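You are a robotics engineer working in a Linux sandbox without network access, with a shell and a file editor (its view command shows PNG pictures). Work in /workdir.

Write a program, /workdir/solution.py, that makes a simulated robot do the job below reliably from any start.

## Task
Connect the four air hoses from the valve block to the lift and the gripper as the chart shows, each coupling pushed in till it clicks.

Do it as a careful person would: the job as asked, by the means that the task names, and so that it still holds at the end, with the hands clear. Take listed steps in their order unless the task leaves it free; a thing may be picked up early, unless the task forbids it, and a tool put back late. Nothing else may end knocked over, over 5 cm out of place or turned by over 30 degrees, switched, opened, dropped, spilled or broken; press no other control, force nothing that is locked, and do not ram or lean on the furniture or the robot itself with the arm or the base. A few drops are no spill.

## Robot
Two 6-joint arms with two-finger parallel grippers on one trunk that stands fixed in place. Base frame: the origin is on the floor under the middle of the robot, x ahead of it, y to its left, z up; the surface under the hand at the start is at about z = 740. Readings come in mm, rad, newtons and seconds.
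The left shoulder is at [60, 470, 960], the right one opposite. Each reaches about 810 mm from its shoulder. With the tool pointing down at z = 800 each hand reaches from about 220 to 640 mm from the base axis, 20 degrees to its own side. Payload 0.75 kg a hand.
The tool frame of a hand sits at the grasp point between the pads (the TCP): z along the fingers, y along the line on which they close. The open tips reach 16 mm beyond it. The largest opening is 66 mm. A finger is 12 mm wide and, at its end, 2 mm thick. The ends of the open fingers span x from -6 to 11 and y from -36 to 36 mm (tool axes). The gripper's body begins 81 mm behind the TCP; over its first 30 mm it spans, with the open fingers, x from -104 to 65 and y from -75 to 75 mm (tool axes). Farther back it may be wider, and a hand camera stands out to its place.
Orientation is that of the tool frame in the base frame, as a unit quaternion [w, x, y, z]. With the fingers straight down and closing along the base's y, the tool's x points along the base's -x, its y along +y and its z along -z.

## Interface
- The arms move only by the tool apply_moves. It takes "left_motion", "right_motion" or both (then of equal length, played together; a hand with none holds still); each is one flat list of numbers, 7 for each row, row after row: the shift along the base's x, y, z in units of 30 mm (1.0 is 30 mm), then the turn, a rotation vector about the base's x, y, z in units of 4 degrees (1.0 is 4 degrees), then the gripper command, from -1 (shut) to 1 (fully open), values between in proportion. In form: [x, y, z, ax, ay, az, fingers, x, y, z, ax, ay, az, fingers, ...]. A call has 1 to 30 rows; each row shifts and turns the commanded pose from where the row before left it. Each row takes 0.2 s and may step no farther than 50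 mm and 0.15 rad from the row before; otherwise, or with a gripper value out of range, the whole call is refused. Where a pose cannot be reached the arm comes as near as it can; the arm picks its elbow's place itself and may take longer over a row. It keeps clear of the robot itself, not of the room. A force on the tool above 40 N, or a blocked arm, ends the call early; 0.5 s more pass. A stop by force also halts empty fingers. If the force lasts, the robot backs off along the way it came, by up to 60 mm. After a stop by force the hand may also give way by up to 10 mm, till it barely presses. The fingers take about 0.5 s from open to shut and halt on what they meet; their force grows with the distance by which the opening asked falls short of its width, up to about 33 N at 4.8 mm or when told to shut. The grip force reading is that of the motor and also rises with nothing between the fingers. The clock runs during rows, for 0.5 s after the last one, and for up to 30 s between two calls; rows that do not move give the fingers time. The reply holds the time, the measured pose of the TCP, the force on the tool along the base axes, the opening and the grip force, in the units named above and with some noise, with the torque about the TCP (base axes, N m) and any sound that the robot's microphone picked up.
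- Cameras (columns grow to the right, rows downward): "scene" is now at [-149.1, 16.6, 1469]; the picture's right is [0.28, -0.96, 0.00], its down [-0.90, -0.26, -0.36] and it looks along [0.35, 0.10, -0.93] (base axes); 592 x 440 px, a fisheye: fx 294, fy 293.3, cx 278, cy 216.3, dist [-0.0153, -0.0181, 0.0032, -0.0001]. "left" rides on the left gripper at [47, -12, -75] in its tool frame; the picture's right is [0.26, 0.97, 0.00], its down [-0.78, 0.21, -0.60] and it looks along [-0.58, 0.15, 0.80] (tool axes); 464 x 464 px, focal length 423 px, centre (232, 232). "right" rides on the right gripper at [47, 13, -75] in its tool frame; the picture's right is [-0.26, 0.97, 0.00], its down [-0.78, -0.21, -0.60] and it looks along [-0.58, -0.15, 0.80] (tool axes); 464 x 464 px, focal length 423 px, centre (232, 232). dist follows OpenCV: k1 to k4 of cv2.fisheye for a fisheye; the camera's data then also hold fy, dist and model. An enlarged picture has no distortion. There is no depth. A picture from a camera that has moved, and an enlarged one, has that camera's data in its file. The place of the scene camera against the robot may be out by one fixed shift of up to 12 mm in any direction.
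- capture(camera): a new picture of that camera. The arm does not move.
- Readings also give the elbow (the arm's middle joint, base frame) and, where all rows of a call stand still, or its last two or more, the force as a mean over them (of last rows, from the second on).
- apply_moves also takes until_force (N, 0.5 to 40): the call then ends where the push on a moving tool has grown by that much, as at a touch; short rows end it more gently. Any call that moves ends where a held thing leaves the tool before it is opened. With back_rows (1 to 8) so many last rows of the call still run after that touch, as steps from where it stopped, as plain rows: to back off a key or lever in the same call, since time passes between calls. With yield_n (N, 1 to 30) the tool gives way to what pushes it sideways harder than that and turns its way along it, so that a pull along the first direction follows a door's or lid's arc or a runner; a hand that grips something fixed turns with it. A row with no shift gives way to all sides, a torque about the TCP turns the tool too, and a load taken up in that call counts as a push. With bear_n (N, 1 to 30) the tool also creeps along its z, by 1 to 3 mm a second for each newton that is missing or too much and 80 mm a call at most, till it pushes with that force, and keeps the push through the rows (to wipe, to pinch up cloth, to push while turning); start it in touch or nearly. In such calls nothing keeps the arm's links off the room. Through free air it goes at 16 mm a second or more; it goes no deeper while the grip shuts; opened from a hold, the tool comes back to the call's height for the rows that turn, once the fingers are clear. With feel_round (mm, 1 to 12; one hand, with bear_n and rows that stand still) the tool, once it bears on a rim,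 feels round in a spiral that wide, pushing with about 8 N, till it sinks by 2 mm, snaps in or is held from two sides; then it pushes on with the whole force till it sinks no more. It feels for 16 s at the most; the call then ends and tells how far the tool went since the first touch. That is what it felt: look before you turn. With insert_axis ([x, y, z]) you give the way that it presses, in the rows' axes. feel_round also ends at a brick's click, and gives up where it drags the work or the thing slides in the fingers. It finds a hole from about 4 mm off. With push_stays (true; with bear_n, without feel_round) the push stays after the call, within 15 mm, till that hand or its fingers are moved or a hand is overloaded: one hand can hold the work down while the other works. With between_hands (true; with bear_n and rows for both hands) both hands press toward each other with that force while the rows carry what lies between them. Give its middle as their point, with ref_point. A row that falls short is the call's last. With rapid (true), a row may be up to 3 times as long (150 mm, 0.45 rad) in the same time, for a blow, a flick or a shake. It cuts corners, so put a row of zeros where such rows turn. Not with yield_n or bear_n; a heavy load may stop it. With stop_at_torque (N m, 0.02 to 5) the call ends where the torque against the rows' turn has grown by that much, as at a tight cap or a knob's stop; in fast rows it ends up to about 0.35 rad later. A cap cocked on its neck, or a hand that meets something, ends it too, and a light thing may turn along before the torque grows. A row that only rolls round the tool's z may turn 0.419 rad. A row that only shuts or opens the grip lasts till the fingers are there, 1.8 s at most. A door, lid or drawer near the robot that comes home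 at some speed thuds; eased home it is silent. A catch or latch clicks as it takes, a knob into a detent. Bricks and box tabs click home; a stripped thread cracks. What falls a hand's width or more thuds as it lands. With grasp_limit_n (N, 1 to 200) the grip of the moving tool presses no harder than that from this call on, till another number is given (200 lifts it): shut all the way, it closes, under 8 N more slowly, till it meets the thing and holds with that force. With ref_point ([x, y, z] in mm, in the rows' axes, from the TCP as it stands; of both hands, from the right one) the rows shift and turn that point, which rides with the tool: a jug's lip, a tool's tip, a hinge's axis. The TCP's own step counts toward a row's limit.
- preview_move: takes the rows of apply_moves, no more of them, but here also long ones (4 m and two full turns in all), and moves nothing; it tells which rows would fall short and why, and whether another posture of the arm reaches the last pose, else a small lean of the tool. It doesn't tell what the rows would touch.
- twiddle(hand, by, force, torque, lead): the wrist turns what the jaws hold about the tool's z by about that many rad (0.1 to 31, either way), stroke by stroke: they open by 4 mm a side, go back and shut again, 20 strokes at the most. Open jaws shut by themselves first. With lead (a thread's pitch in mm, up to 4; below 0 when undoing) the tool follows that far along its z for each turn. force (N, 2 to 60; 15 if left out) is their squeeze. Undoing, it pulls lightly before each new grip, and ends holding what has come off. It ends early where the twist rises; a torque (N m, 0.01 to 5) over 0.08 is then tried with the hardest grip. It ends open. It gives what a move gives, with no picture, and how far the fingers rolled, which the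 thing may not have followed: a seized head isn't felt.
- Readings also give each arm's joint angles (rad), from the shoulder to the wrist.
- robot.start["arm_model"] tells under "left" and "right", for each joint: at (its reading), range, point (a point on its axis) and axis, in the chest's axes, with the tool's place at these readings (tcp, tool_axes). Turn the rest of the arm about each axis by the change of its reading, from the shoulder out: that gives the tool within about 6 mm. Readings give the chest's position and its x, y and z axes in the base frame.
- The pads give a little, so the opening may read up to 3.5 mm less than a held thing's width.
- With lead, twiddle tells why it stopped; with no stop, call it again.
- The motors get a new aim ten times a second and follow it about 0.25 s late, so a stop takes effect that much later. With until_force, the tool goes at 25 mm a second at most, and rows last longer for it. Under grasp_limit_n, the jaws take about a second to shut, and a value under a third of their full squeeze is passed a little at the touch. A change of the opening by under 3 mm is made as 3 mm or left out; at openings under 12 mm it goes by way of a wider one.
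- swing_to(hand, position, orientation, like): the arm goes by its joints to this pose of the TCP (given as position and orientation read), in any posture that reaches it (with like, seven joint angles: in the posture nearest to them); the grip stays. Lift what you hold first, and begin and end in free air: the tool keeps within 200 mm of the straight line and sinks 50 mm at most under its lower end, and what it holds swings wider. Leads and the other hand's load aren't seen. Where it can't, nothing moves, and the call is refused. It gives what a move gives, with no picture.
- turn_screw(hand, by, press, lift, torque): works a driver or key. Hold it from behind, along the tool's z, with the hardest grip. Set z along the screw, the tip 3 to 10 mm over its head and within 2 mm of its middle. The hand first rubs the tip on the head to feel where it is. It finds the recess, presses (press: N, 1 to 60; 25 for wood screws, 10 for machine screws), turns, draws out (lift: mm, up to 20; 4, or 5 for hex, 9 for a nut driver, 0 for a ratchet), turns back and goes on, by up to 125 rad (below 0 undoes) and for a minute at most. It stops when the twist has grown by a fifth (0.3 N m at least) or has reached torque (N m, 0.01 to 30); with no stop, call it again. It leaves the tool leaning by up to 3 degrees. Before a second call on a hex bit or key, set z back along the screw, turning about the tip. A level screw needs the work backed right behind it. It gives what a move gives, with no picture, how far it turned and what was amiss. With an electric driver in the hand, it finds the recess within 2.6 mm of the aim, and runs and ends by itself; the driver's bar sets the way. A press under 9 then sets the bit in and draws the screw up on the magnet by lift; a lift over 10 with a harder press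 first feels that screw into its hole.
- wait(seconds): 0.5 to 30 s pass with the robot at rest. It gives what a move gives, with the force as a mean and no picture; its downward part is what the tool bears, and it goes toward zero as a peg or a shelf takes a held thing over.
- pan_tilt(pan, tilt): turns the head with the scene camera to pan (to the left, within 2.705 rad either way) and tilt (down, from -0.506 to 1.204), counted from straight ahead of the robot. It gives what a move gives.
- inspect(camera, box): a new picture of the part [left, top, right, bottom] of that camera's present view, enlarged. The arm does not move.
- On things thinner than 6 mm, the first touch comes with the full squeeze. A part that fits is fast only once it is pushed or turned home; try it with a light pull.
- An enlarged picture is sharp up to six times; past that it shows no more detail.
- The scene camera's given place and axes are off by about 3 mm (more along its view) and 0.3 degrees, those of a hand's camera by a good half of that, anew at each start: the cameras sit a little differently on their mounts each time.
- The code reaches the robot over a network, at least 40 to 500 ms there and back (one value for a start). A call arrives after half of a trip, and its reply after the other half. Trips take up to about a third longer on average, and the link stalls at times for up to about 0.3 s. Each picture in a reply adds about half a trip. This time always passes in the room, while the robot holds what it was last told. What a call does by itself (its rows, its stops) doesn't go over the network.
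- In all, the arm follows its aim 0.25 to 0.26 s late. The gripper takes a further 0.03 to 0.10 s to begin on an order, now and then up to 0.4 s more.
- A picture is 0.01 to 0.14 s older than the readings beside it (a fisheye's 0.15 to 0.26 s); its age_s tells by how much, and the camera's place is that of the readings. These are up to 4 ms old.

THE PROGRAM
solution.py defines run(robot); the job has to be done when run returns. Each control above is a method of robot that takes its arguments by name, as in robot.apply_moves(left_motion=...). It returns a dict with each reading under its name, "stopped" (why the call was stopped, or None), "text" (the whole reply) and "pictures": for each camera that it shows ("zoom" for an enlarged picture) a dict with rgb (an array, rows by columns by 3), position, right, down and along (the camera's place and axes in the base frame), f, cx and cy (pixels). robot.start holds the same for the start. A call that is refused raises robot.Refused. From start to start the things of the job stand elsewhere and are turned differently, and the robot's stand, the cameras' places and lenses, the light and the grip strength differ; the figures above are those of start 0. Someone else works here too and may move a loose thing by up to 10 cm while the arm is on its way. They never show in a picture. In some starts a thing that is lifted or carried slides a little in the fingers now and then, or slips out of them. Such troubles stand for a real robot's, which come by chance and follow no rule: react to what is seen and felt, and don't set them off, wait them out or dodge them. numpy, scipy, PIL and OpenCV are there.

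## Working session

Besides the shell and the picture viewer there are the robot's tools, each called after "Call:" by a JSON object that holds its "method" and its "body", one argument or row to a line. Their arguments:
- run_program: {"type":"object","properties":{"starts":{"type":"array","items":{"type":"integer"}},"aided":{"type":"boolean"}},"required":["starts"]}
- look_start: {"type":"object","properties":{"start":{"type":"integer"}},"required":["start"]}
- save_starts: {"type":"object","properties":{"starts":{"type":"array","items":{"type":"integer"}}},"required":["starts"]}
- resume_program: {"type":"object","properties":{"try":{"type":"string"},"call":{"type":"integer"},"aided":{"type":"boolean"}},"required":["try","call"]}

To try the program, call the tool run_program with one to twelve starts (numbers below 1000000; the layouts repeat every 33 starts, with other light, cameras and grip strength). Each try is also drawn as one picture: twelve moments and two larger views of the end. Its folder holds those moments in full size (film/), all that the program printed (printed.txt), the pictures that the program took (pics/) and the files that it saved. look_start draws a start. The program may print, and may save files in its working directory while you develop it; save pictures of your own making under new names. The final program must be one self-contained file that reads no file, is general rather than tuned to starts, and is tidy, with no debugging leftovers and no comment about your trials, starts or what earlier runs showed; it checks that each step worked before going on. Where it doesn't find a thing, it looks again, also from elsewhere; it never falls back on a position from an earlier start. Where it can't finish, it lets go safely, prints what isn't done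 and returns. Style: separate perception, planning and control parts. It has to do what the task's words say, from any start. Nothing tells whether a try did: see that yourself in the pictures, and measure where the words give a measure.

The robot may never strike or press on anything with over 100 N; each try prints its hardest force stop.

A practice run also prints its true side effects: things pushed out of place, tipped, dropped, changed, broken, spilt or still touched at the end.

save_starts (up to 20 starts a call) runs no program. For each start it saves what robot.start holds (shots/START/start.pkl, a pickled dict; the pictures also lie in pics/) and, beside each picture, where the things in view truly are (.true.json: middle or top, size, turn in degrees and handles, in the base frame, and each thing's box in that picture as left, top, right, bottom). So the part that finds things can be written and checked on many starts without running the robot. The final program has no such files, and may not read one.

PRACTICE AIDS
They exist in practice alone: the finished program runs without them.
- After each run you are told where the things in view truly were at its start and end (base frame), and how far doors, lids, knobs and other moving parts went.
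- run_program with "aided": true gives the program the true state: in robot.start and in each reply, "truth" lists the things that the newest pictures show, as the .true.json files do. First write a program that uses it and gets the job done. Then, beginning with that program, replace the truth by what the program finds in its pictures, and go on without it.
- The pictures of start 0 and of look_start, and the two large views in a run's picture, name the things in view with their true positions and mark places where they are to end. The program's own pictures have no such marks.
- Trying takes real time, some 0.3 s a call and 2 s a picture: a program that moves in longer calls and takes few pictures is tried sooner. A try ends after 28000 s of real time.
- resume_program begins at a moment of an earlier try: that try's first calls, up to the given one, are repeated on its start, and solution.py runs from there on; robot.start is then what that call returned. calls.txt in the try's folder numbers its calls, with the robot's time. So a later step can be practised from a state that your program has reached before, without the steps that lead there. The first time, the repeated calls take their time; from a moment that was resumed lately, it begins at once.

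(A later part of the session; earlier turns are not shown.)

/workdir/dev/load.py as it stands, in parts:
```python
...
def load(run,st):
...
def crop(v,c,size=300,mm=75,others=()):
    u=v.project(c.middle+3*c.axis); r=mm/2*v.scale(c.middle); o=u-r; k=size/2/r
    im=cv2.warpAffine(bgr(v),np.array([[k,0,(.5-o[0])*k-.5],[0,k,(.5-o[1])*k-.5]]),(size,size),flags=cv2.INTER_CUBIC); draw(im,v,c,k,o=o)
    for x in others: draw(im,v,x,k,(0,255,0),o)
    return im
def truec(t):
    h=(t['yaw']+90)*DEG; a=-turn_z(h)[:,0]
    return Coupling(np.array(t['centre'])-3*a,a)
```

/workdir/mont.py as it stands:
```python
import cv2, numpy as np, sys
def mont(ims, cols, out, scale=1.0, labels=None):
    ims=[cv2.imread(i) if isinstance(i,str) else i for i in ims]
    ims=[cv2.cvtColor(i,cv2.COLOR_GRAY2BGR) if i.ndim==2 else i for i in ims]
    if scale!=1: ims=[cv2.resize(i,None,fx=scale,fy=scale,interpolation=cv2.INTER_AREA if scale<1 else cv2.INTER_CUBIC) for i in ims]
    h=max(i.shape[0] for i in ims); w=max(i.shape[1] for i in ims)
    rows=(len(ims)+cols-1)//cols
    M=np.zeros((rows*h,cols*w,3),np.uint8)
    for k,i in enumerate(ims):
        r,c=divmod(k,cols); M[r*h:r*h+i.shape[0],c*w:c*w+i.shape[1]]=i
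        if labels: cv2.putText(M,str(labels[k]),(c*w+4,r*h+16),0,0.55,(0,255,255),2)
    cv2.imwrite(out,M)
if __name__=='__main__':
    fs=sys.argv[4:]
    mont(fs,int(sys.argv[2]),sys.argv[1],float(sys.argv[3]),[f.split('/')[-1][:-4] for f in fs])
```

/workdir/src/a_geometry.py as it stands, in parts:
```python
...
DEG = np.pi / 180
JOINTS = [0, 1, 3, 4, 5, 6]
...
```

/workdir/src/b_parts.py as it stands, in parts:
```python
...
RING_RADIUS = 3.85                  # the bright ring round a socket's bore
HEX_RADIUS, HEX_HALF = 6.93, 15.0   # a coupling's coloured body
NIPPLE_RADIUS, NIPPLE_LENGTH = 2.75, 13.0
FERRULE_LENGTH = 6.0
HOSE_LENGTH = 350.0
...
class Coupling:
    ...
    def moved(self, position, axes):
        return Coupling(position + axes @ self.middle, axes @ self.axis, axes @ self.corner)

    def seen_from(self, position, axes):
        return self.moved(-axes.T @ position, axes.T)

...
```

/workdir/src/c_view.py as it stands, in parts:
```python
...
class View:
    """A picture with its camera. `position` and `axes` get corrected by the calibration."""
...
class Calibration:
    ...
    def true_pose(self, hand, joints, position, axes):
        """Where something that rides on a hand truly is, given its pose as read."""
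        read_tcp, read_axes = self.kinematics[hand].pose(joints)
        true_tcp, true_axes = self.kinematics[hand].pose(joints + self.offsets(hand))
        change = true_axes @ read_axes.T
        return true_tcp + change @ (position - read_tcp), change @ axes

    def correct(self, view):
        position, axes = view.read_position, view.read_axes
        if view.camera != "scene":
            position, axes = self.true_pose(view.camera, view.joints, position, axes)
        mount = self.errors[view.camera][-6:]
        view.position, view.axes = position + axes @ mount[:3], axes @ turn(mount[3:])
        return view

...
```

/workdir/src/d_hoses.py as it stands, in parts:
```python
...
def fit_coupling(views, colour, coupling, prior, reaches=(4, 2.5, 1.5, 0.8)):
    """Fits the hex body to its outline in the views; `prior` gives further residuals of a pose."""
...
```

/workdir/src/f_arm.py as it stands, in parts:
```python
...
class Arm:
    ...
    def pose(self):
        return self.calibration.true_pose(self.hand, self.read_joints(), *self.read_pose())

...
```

View /workdir/tmp/a.png

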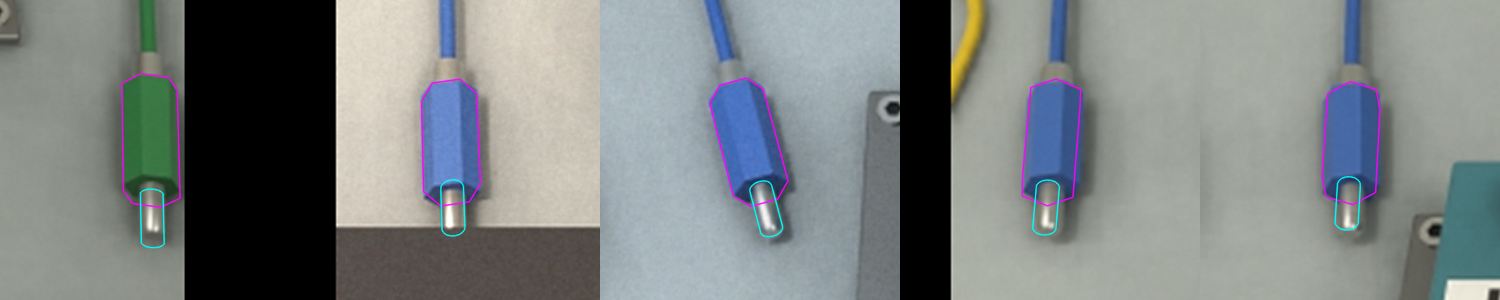

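```bash
cd /workdir && sed -i 's/^HEX_RADIUS, HEX_HALF = 6.93, 15.0/HEX_RADIUS, HEX_HALF = 6.93, 13.0/; s/^NIPPLE_RADIUS, NIPPLE_LENGTH = .*/NIPPLE_RADIUS, NIPPLE_LENGTH = 3.0, 15.0/; s/^FERRULE_LENGTH = 6.0/FERRULE_LENGTH = 8.0/' src/b_parts.py && python3 tmp/v.py | cut -c1-90 | head -12; cat > tmp/v2.py <<'E'
import sys; sys.path.insert(0,'dev')
from load import *
cal,V0,log=load(9,0)
log=pickle.load(open('runs/006_start0/log.pkl','rb'))
V=[]
for e in log:
    if e['kind']=='pic':
        v=cal.correct(View(e['c'],e['pic'],None if e['c']=='scene' else np.array(e['r'][e['c']+'_joint angles'])[JOINTS])); v.e=e; V.append(v)
c=truec(dict(centre=[378,270,746],yaw=-81))
f=fit_coupling(V[1:6],'blue',c,lambda x:[0]); print(f.middle,f.axis/DEG,f.corner)
ims=[crop(v,f,400,64) for v in V[1:6] if v.camera=='left']
for v in V[1:]:
    if v.camera!='left': continue
    r=v.e['r']; q=np.array(r['left_joint angles'])[JOINTS]; P=cal.true_pose('left',q,np.array(r['left_position']),cal.kinematics['left'].pose(q)[1])
    if r['left_finger_gap']<20: f=h.moved(*P)
    g=fit_coupling([v],'blue',f,lambda x:[0]); h=g.seen_from(*P); print(g.middle,g.axis/DEG,'| tcp',P[0],'hand',h.middle,h.axis,h.corner,h.tip)
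    if r['left_finger_gap']<20: ims.append(crop(v,g,400,64))
mont(ims,4,'tmp/a.png')
E
python3 tmp/v2.py
```

```text
0 green 8 [ 5.95 -3.7   1.05] ax -6.4 [ 0.04  0.22 -0.72] 1 end 0.15 side -0.01 hue 132 sa
0 green 6 [ 5.1  -4.02  2.21] ax -5.5 [0.08 0.23 2.27] 11 end -0.01 side 0.03 hue 131 sat 
0 blue 4 [ 9.81 -3.82  1.1 ] ax -9.1 [-0.01  0.46  2.73] -13 end 0.12 side 0.07 hue -138 s
0 blue 8 [10.   -4.55 -0.42] ax -9.3 [-0.16  1.16  1.05] -28 end 0.13 side 0.05 hue -137 s
0 red 7 [ 4.1  -3.38  2.41] ax -3.3 [-0.11  0.53  0.12] 3 end 0.03 side -0.22 hue 2 sat 0.
0 red 6 [ 4.35 -3.26  2.65] ax -3.6 [-0.08  0.39  0.07] 1 end 0.10 side -0.04 hue 2 sat 0.
7 yellow 2 [-4.94  5.72  0.68] ax 0.2 [ 1.95 -2.45 -2.48] -8 end -0.10 side -0.04 hue 48 s
7 green 5 [-1.55  3.15 -2.19] ax -0.5 [ 0.65 -0.97 -0.71] -3 end 0.21 side -0.07 hue 129 s
7 green 5 [-1.53  3.06 -2.2 ] ax -0.4 [ 0.76 -1.12 -1.07] 1 end 0.13 side -0.15 hue 129 sa
7 blue 2 [-0.71  3.12 -7.56] ax -0.2 [ 0.27 -1.32  2.86] -1 end -0.06 side 0.00 hue -139 s
7 blue 4 [-3.71  1.97  1.03] ax 3.4 [ 0.53 -1.45  5.87] 2 end -0.04 side -0.04 hue -138 sa
7 red 4 [ 1.14  0.97 -2.32] ax -0.7 [-0.4  -0.96  1.41] 0 end 0.20 side -0.03 hue 2 sat 0.
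[384.64 268.97 752.4 ] [-56.58  -8.08  -3.97] [-0.12  0.97 -0.23]
[383.77 268.61 748.67] [-56.66  -8.53   0.43] | tcp [416.91 275.43 800.22] hand [ 1.3  -0.32 61.65] [0.85 0.02 0.52] [-0.01  1.   -0.03] [25.14  0.32 76.32]
[385.19 268.86 753.72] [-56.65  -8.54   0.47] | tcp [399.75 273.48 772.98] hand [ 2.83 -1.56 24.37] [0.86 0.03 0.51] [-0.14  0.97  0.19] [26.83 -0.77 38.78]
[384.38 269.06 753.3 ] [-56.67  -8.41  -0.65] | tcp [387.86 271.7  763.03] hand [-1.83 -1.82 10.35] [0.84 0.03 0.54] [-0.15  0.97  0.18] [21.81 -1.   25.34]
[384.28 268.91 752.93] [-56.67  -8.41  -0.45] | tcp [386.62 271.94 756.79] hand [ 0.35 -2.51  4.81] [0.85 0.03 0.53] [-0.15  0.97  0.18] [24.01 -1.75 19.75]
[383.57 270.74 752.93] [-56.16 -11.25  -1.7 ] | tcp [385.29 272.25 757.42] hand [-0.75 -1.12  4.85] [ 0.83 -0.02  0.56] [-0.12  0.97  0.22] [22.47 -1.81 20.49]
[381.57 270.1  845.2 ] [-56.19 -10.46  -4.08] | tcp [383.36 271.59 848.84] hand [-0.32 -1.13  4.16] [ 0.79 -0.01  0.61] [-0.23  0.92  0.31] [21.89 -1.38 21.2 ]
[377.65 262.25 956.63] [ -1.52  -1.63 -57.25] | tcp [374.36 265.17 959.2 ] hand [-0.39 -1.34  4.9 ] [ 0.81 -0.01  0.58] [-0.17  0.95  0.25] [22.33 -1.54 21.26]
[ 403.94  168.86 1200.4 ] [ -0.39  -0.68 -57.29] | tcp [ 400.97  173.14 1203.06] hand [-0.53 -1.3   5.68] [ 0.84 -0.01  0.55] [-0.11  0.98  0.18] [22.86 -1.64 21.05]
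```

View /workdir/tmp/a.png

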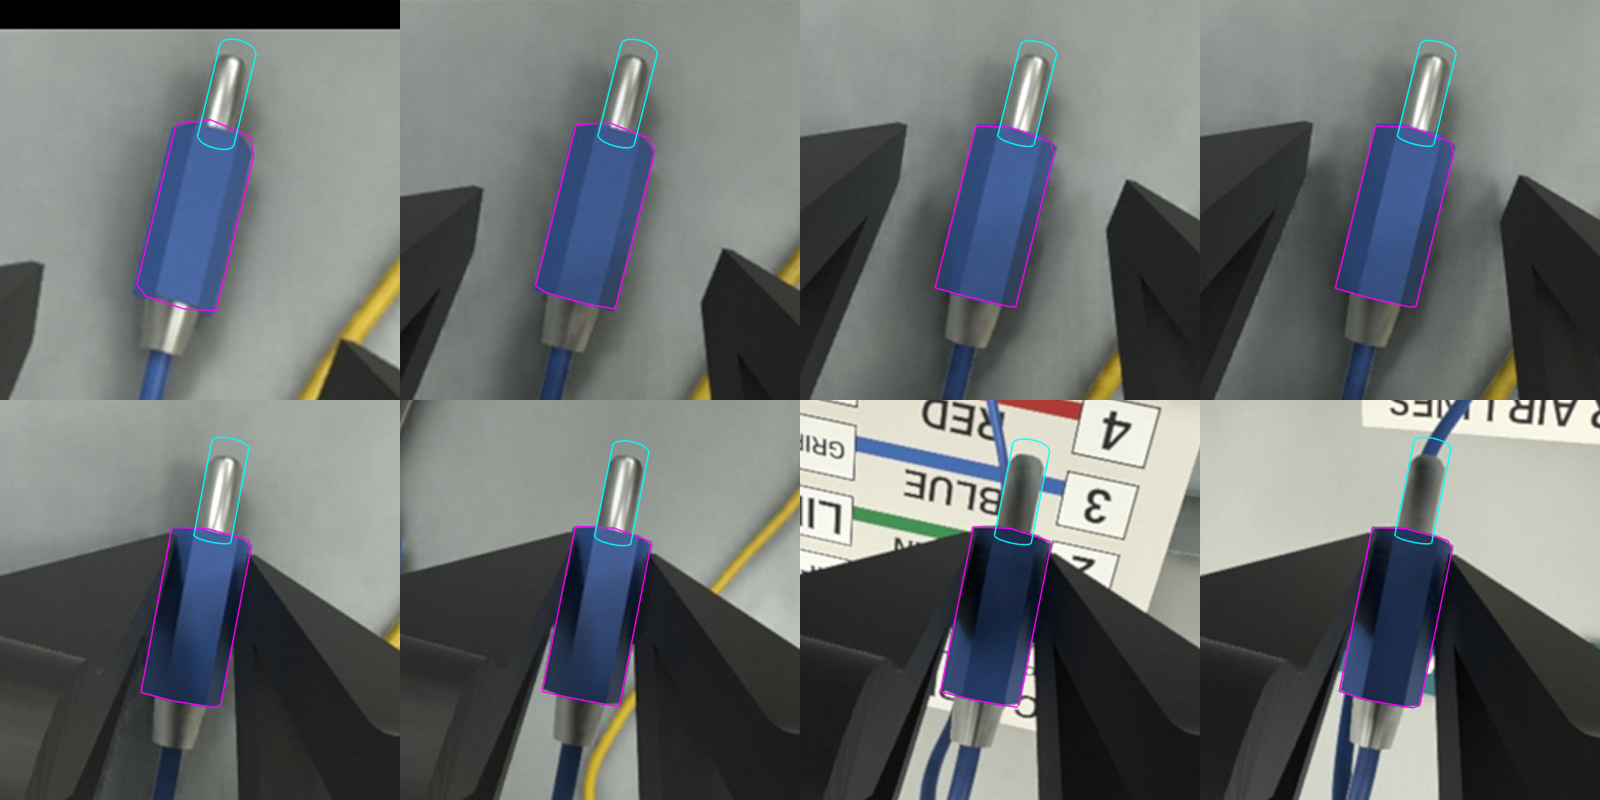

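```bash
cd /workdir && ls && wc -l src/*.py exp.py dev/*.py && cat src/a_geometry.py src/b_parts.py
```

```text
dev
exp.py
mont.py
pics
runs
shots
show.py
solution.py
src
start0
tmp
  140 src/a_geometry.py
   87 src/b_parts.py
  227 src/c_view.py
   90 src/d_hoses.py
   74 src/f_arm.py
   44 exp.py
  100 dev/base.py
   28 dev/load.py
   30 dev/quads.py
   20 dev/rec.py
  840 total
import itertools

import cv2
import numpy as np
from scipy import ndimage
from scipy.optimize import least_squares
from scipy.spatial import cKDTree
from scipy.spatial.transform import Rotation

# ======================================================================================
# Geometry (mm and rad)
# ======================================================================================

HANDS = ("left", "right")
SIDE = {"left": 1.0, "right": -1.0}
UP = np.array([0.0, 0.0, 1.0])
DEG = np.pi / 180
JOINTS = [0, 1, 3, 4, 5, 6]


def norm(v):
    return np.linalg.norm(v, axis=-1)


def unit(v):
    v = np.asarray(v, float)
    return v / np.maximum(norm(v), 1e-9)[..., None]


def wrap(angle):
    return (angle + np.pi) % (2 * np.pi) - np.pi


def turn(vector):
    return cv2.Rodrigues(np.asarray(vector, float))[0]


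def turn_vector(matrix):
    return Rotation.from_matrix(matrix).as_rotvec()


def turn_x(angle):
    return turn([angle, 0, 0])


def turn_y(angle):
    return turn([0, angle, 0])


def turn_z(angle):
    return turn([0, 0, angle])


def turn_between(a, b):
    """The shortest turn that takes direction a to direction b."""
    axis = np.cross(a, b)
    return turn(unit(axis) * np.arctan2(norm(axis), np.dot(a, b)))


def orthonormal(matrix):
    u, _, vt = np.linalg.svd(matrix)
    return u @ vt


def heading_of(v):
    return np.arctan2(v[1], v[0])


def tool_axes(heading, lean):
    """Fingers down, then leaned so that they point toward the heading."""
    return turn_z(heading) @ turn_y(np.pi - lean)


class Kinematics:
    """Closed-form kinematics of one arm, sized from the robot's own arm model."""

    def __init__(self, model, chest):
        at = np.array(model["at"])[JOINTS]
        points = np.array(model["point"])[JOINTS] + chest
        axes = np.array(model["axis"])[JOINTS]
        tcp = np.array(model["tcp"]) + chest
        self.low, self.high = np.array(model["range"])[JOINTS].T
        self.shoulder = points[1]
        upper, fore, hand = points[2] - points[1], points[4] - points[2], tcp - points[4]
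        self.upper, self.fore, self.hand = norm(upper), norm(fore), norm(hand)
        self.sign = np.sign([axes[0][2], 1, 1, axes[3] @ fore, 1, axes[5] @ hand])
        outward = turn_z(self.sign[0] * at[0])[:, 0]
        self.crank = np.arctan2(upper @ outward, upper[2]) - at[1]

    def chain(self, q):
        """Elbow, wrist, TCP, tool axes and the six joint axes."""
        a = q * self.sign
        base = turn_z(a[0])
        elbow = self.shoulder + base @ turn_y(a[1] + self.crank)[:, 2] * self.upper
        fore = base @ turn_y(a[1] + a[2] - np.pi / 2) @ turn_x(a[3])
        wrist = elbow + fore[:, 0] * self.fore
        tool = fore @ turn_y(a[4]) @ turn_x(a[5]) @ turn_y(np.pi / 2)
        axes = np.array([UP, base[:, 1], base[:, 1], fore[:, 0], fore[:, 1], tool[:, 2]])
        return elbow, wrist, wrist + tool[:, 2] * self.hand, tool, axes * self.sign[:, None]

    def pose(self, q):
        return self.chain(q)[2:4]

    def jacobian(self, q, point=None):
        elbow, wrist, tcp, _, axes = self.chain(q)
        pivots = np.array([self.shoulder, self.shoulder, elbow, wrist, wrist, wrist])
        return np.vstack([np.cross(axes, (tcp if point is None else point) - pivots).T, axes.T])

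    def arm_angles(self, wrist):
        """The first three joints for this place of the wrist, or None if it is out of reach."""
        d = wrist - self.shoulder
        reach = norm(d)
        if not 60 < reach < self.upper + self.fore - 0.5:
            return None
        at_shoulder = np.arccos((self.upper ** 2 + reach ** 2 - self.fore ** 2) / (2 * self.upper * reach))
        at_elbow = np.arccos((self.upper ** 2 + self.fore ** 2 - reach ** 2) / (2 * self.upper * self.fore))
        slope = np.arccos(d[2] / reach) - at_shoulder
        return np.array([heading_of(d) * self.sign[0], slope - self.crank, np.pi - at_elbow + self.crank])

    def solutions(self, position, axes, margin=0.12):
        """The postures (wrist bent either way) that reach the pose inside the joint ranges."""
        arm = self.arm_angles(position - axes[:, 2] * self.hand)
        if arm is None:
            return []
        fore = turn_z(arm[0] * self.sign[0]) @ turn_y(arm[1] + arm[2] - np.pi / 2)
        m = fore.T @ axes @ turn_y(-np.pi / 2)
        found = []
        for s in (1, -1):
            wrist = [np.arctan2(s * m[1, 0], -s * m[2, 0]), s * np.arccos(np.clip(m[0, 0], -1, 1)),
                     np.arctan2(s * m[0, 1], s * m[0, 2])]
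            q = np.r_[arm, wrist * self.sign[3:]]
            if np.all(q > self.low + margin) and np.all(q < self.high - margin):
                found.append(q)
        return found

    def nearest(self, position, axes, like, margin=0.05):
        """The posture for this pose that continues from `like`, or None."""
        found = [q for q in self.solutions(position, axes, margin) if abs(q[3] - like[3]) < np.pi / 2
                 and abs(q[5] - like[5]) < 2.5]
        return found[0] if found else None


# ======================================================================================
# The parts of the job
# ======================================================================================

BENCH_Z = 740.0                     # nominal; refined by the calibration
BLOCK_HEIGHT = 40.3                 # bench to the labels on a block's top
SOCKET_HEIGHT = 16.0
RING_RADIUS = 3.85                  # the bright ring round a socket's bore
HEX_RADIUS, HEX_HALF = 6.93, 13.0   # a coupling's coloured body
NIPPLE_RADIUS, NIPPLE_LENGTH = 3.0, 15.0
FERRULE_LENGTH = 8.0
HOSE_LENGTH = 350.0
HUES = {"red": 2.0, "yellow": 49.0, "green": 131.0, "blue": 222.0}
HUE_WIDTHS = {"red": 8.0, "yellow": 12.0, "green": 20.0, "blue": 14.0}

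# A block's frame lies in the middle of its row of port labels, x toward the sockets.
BLOCK_SHAPES = {
    "valve": dict(ports=(75, 25, -25, -75), label=(10, 13), socket_x=24.1, name_x=-12.1, name_half=60,
                  boxes=[(-12, 66, -104, 104, 0), (-19, 75, -125, 125, -33), (44, 66, -92, 92, 20)]),
    "lift": dict(ports=(28, -28), label=(9, 22), socket_x=25.0, name_x=-13.3, name_half=30,
                 boxes=[(-13, 41, -84, 54, 0), (-22, 51, -100, 71, -33)]),
    "gripper": dict(ports=(28, -28), label=(9, 22), socket_x=25.0, name_x=-13.3, name_half=40,
                    boxes=[(-13, 41, -54, 54, 0), (-8, 36, -86, -54, -8), (-22, 51, -100, 71, -33)]),
}


def rectangle(middle, up, left):
    """Corners as a reader sees them: top left, top right, bottom right, bottom left."""
    middle, up, left = (np.array(v, float) for v in (middle, up, left))
    return np.array([middle + up + left, middle + up - left, middle - up - left, middle - up + left])


class Block:
    """The valve block, the lift or the gripper, screwed to the bench."""

    def __init__(self, kind, origin, yaw):
        self.kind, self.shape = kind, BLOCK_SHAPES[kind]
        self.origin, self.yaw = np.array(origin, float), yaw

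    def to_world(self, points):
        return np.asarray(points, float) @ turn_z(self.yaw).T + self.origin

    def labels(self):
        """Corners of the port labels and, last, of the name plate on the front."""
        s = self.shape
        tops = [rectangle([0, y, 0], [s["label"][0], 0, 0], [0, s["label"][1], 0]) for y in s["ports"]]
        return self.to_world(tops + [rectangle([s["name_x"], 0, -18.3], [0, 0, 9.1], [0, s["name_half"], 0])])

    def sockets(self):
        return self.to_world([[self.shape["socket_x"], y, SOCKET_HEIGHT] for y in self.shape["ports"]])


class Coupling:
    """Middle of the hex body, direction of the nipple, and direction of one hex corner."""

    def __init__(self, middle, axis, corner=None):
        self.middle, self.axis = np.array(middle, float), unit(axis)
        if corner is None:
            corner = np.cross(self.axis, UP if abs(self.axis[2]) < 0.99 else [1, 0, 0])
        self.corner = unit(corner - self.axis * (self.axis @ corner))

    @property
    def tip(self):
        return self.middle + self.axis * (HEX_HALF + NIPPLE_LENGTH)

    def along(self, distances):
        return self.middle + np.asarray(distances, float)[..., None] * self.axis

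    def moved(self, position, axes):
        return Coupling(position + axes @ self.middle, axes @ self.axis, axes @ self.corner)

    def seen_from(self, position, axes):
        return self.moved(-axes.T @ position, axes.T)

    def nudged(self, change):
        axes = turn(change[3:])
        return Coupling(self.middle + change[:3], axes @ self.axis, axes @ self.corner)

    def circle(self, distance, radius, count):
        angles = np.arange(count)[:, None] * 2 * np.pi / count
        rim = np.cos(angles) * self.corner + np.sin(angles) * np.cross(self.axis, self.corner)
        return self.along(distance) + radius * rim

    def vertices(self):
        return np.vstack([self.circle(d, HEX_RADIUS, 6) for d in (HEX_HALF, -HEX_HALF)])
```

```bash
cd /workdir && cat src/c_view.py
```

```text
# ======================================================================================
# Perception: pictures, labels, blocks and calibration
# ======================================================================================

def sample(image, pixels):
    return ndimage.map_coordinates(image, [pixels[..., 1], pixels[..., 0]], order=1, mode="nearest")


class View:
    """A picture with its camera. `position` and `axes` get corrected by the calibration."""

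    def __init__(self, camera, picture, joints=None):
        self.camera, self.joints, self.rgb = camera, joints, picture["rgb"]
        self.read_position = np.array(picture["position"], float)
        self.read_axes = orthonormal(np.array([picture["right"], picture["down"], picture["along"]], float).T)
        self.position, self.axes = self.read_position, self.read_axes
        self.focal = np.array([picture["f"], picture.get("fy", picture["f"])], float)
        self.centre = np.array([picture["cx"], picture["cy"]], float) - 0.5
        self.fisheye = picture["dist"] if picture.get("model") == "fisheye" else None
        self.size = np.array(self.rgb.shape[1::-1])
        self.cache = {}

    def depth(self, points):
        return (np.asarray(points, float) - self.position) @ self.axes[:, 2]

    def scale(self, point):
        """Pixels for one millimetre at this point."""
        return self.focal[0] / np.maximum(self.depth(point), 20.0)

    def project(self, points):
        v = (np.asarray(points, float) - self.position) @ self.axes
        if self.fisheye is None:
            return self.centre + self.focal * v[..., :2] / np.maximum(v[..., 2:], 1.0)
        angle = np.arctan2(norm(v[..., :2]), v[..., 2])
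        bent = angle * (1 + sum(k * angle ** (2 * i + 2) for i, k in enumerate(self.fisheye)))
        return self.centre + self.focal * unit(v[..., :2]) * bent[..., None]

    def inside(self, pixels, margin=0):
        return np.all((pixels >= margin) & (pixels <= self.size - 1 - margin), axis=-1)

    def rays(self, pixels):
        flat = (np.asarray(pixels, float) - self.centre) / self.focal
        return unit(flat @ self.axes[:, :2].T + self.axes[:, 2])

    def on_level(self, pixels, z):
        rays = self.rays(pixels)
        return self.position + rays * ((z - self.position[2]) / np.minimum(rays[..., 2], -0.02))[..., None]

    def whiteness(self):
        if "white" not in self.cache:
            self.cache["white"] = cv2.GaussianBlur(self.rgb.astype(np.float32), (0, 0), 0.7).min(axis=2)
        return self.cache["white"]

    def flattened(self, quad, width, height):
        """The part of the picture in a quadrilateral, as an upright rectangle."""
        target = np.float32([[0, 0], [width, 0], [width, height], [0, height]]) - 0.5
        warp = cv2.getPerspectiveTransform(np.float32(quad), target)
        return cv2.warpPerspective(self.rgb, warp, (width, height), borderMode=cv2.BORDER_REPLICATE)


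def sharpen_quad(image, quad):
    """Moves the sides of a bright quadrilateral onto its edges; None if they aren't straight."""
    steps = np.arange(-2.5, 2.6, 0.25)
    for _ in range(2):
        lines = []
        for a, b in zip(quad, np.roll(quad, -1, axis=0)):
            normal = unit([b[1] - a[1], a[0] - b[0]])
            normal *= np.sign(normal @ (a - quad.mean(axis=0)))
            points = a + np.linspace(0.15, 0.85, 15)[:, None] * (b - a)
            drop = -np.gradient(sample(image, points[:, None] + steps[:, None] * normal), axis=1)
            weight = np.maximum(drop - 0.5 * drop.max(axis=1, keepdims=True), 0) + 1e-9
            points = points + ((weight @ steps) / weight.sum(axis=1))[:, None] * normal
            dx, dy, x, y = cv2.fitLine(np.float32(points), cv2.DIST_HUBER, 0.3, 0.01, 0.01).ravel()
            lines.append([dy, -dx, dx * y - dy * x])
        corners = np.cross(np.roll(lines, 1, axis=0), lines)
        if np.abs(corners[:, 2]).min() < 0.15:
            return None
        corners = corners[:, :2] / corners[:, 2:]
        if norm(corners - quad).max() > 5:
            return None
        quad = corners
    return quad


def bright_quads(view):
    """Corners, clockwise in the picture, of every bright four-sided patch."""
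    image, quads = view.whiteness(), []
    for level in range(60, 250, 10):
        contours, tree = cv2.findContours(np.uint8(image > level), cv2.RETR_CCOMP, cv2.CHAIN_APPROX_SIMPLE)
        for contour, links in zip(contours, tree[0] if contours else []):
            area = cv2.contourArea(contour)
            if links[3] >= 0 or not 100 < area < 40000:
                continue
            hull = cv2.convexHull(contour)
            quad = cv2.approxPolyDP(hull, 0.12 * np.sqrt(area), True).reshape(-1, 2).astype(float)
            if len(quad) != 4 or area < 0.85 * cv2.contourArea(hull) or not view.inside(quad, 3).all():
                continue
            if any(norm(quad.mean(axis=0) - known.mean(axis=0)) < 4 for known in quads):
                continue
            quad = sharpen_quad(image, quad)
            if quad is not None:
                quads.append(quad if cv2.contourArea(np.float32(quad), True) > 0 else quad[::-1])
    return np.array(quads).reshape(-1, 4, 2)


def find_blocks(view):
    """Recognises blocks by the size and spacing of their port labels, and by their colour."""
    flats = [view.on_level(quad, BENCH_Z + BLOCK_HEIGHT) for quad in bright_quads(view)]
    found = {}
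    for kind, shape in BLOCK_SHAPES.items():
        size = np.repeat(shape["label"], 2) * 2
        middles = np.array([f.mean(axis=0) for f in flats
                            if np.abs(np.sort(norm(f - np.roll(f, 1, axis=0))) - size).max() < 4.5])
        span = shape["ports"][0] - shape["ports"][-1]
        for first, last in itertools.permutations(middles, 2):
            if first[1] < last[1] or abs(norm(first - last) / span - 1) > 0.07:
                continue
            block = Block(kind, (first + last) / 2, heading_of(first - last) - np.pi / 2)
            hits = sum(norm(middles - m).min() < 6 for m in block.labels()[:-1].mean(axis=1))
            top = view.project(block.to_world([[x, 0, 0] for x in range(-6, 34, 2)]))
            red, green, _ = (np.median(sample(view.rgb[..., i], top)) for i in range(3))
            is_teal = green > 1.45 * red and green > red + 25
            if hits >= min(3, len(shape["ports"])) and is_teal == (kind == "lift"):
                found[kind] = block
    return found


def match_labels(view, blocks, slack):
    """Pairs bright patches with block labels when the picture may be off by `slack` rad."""
    quads = bright_quads(view)
    keys = [(kind, i) for kind, block in blocks.items() for i in range(len(block.labels()))]
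    expected = view.project(np.concatenate([block.labels() for block in blocks.values()])) @ [1, 1j]
    seen = np.concatenate([np.roll(quads, k, axis=1) for k in range(4)]) @ [1, 1j]
    best_score, best = 0.0, []
    for model, quad in itertools.product(expected, seen):
        shift = abs(quad.mean() - model.mean()) / (slack * view.focal[0])
        if shift > 1:
            continue
        for tolerance in (9, 5):
            gain = np.vdot(model - model.mean(), quad - quad.mean()) / np.sum(np.abs(model - model.mean()) ** 2)
            misses = np.abs((gain * (expected - model.mean()) + quad.mean())[:, None] - seen).max(axis=2)
            hits = np.flatnonzero(misses.min(axis=1) < tolerance)
            if abs(gain - 1) > 0.2 or not len(hits):
                break
            model, quad = expected[hits], seen[misses.argmin(axis=1)[hits]]
        else:
            score = len(hits) - 0.9 * shift
            if score > best_score:
                best_score, best = score, [(keys[i], np.c_[q.real, q.imag]) for i, q in zip(hits, quad)]
    return best


class Calibration:
    """Joint offsets, camera mounts and block poses, fitted together to all label corners seen."""

    SPREAD = {"scene": np.r_[[8.0] * 3, [0.3 * DEG] * 3],
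              "left": np.r_[np.array([1, 0.7, 0.7, 3, 3, 3]) * DEG, [1.5] * 3, [0.17 * DEG] * 3]}
    SPREAD["right"] = SPREAD["left"]

    def __init__(self, kinematics):
        self.kinematics = kinematics
        self.errors = {camera: np.zeros(len(spread)) for camera, spread in self.SPREAD.items()}
        self.blocks, self.sightings, self.bench = {}, [], BENCH_Z

    def offsets(self, hand):
        return self.errors[hand][:6]

    def true_pose(self, hand, joints, position, axes):
        """Where something that rides on a hand truly is, given its pose as read."""
        read_tcp, read_axes = self.kinematics[hand].pose(joints)
        true_tcp, true_axes = self.kinematics[hand].pose(joints + self.offsets(hand))
        change = true_axes @ read_axes.T
        return true_tcp + change @ (position - read_tcp), change @ axes

    def correct(self, view):
        position, axes = view.read_position, view.read_axes
        if view.camera != "scene":
            position, axes = self.true_pose(view.camera, view.joints, position, axes)
        mount = self.errors[view.camera][-6:]
        view.position, view.axes = position + axes @ mount[:3], axes @ turn(mount[3:])
        return view

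    def misses(self, sighting, labels):
        view, matches = sighting
        self.correct(view)
        return np.array([view.project(labels[kind][i]) - quad for (kind, i), quad in matches])

    def add(self, view, slack, fewest=3):
        """Takes in one more picture; tells whether its labels agree with all the others."""
        matches = match_labels(self.correct(view), self.blocks, slack)
        if len(matches) < fewest:
            return False
        before = self.pack()
        self.sightings.append((view, matches))
        self.adjust()
        labels = {kind: block.labels() for kind, block in self.blocks.items()}
        agrees = all(np.median(norm(self.misses(s, labels))) < 1.3 for s in self.sightings)
        if agrees and all(np.abs(self.errors[c] / spread).max() < 4.5 for c, spread in self.SPREAD.items()):
            return True
        self.sightings.pop()
        self.unpack(before)
        return False

    def pack(self):
        poses = [[*block.origin[:2], block.yaw * 100] for block in self.blocks.values()]
        return np.concatenate([self.errors[c] / spread for c, spread in self.SPREAD.items()]
                              + [[(self.bench - BENCH_Z) / 2]] + poses)

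    def unpack(self, values):
        for camera, spread in self.SPREAD.items():
            self.errors[camera], values = values[:len(spread)] * spread, values[len(spread):]
        self.bench = BENCH_Z + 2 * values[0]
        for block, (x, y, yaw) in zip(self.blocks.values(), values[1:].reshape(-1, 3)):
            block.origin, block.yaw = np.array([x, y, self.bench + BLOCK_HEIGHT]), yaw / 100

    def adjust(self):
        start, poses = self.pack(), 3 * len(self.blocks)

        def residuals(values):
            self.unpack(values)
            labels = {kind: block.labels() for kind, block in self.blocks.items()}
            r = np.concatenate([self.misses(s, labels).ravel() for s in self.sightings]) / 0.5
            return np.r_[r / (1 + r * r / 2) ** 0.25, values[:-poses], (values - start)[-poses:] / 100]

        self.unpack(least_squares(residuals, start, ftol=1e-4, max_nfev=25).x)
```

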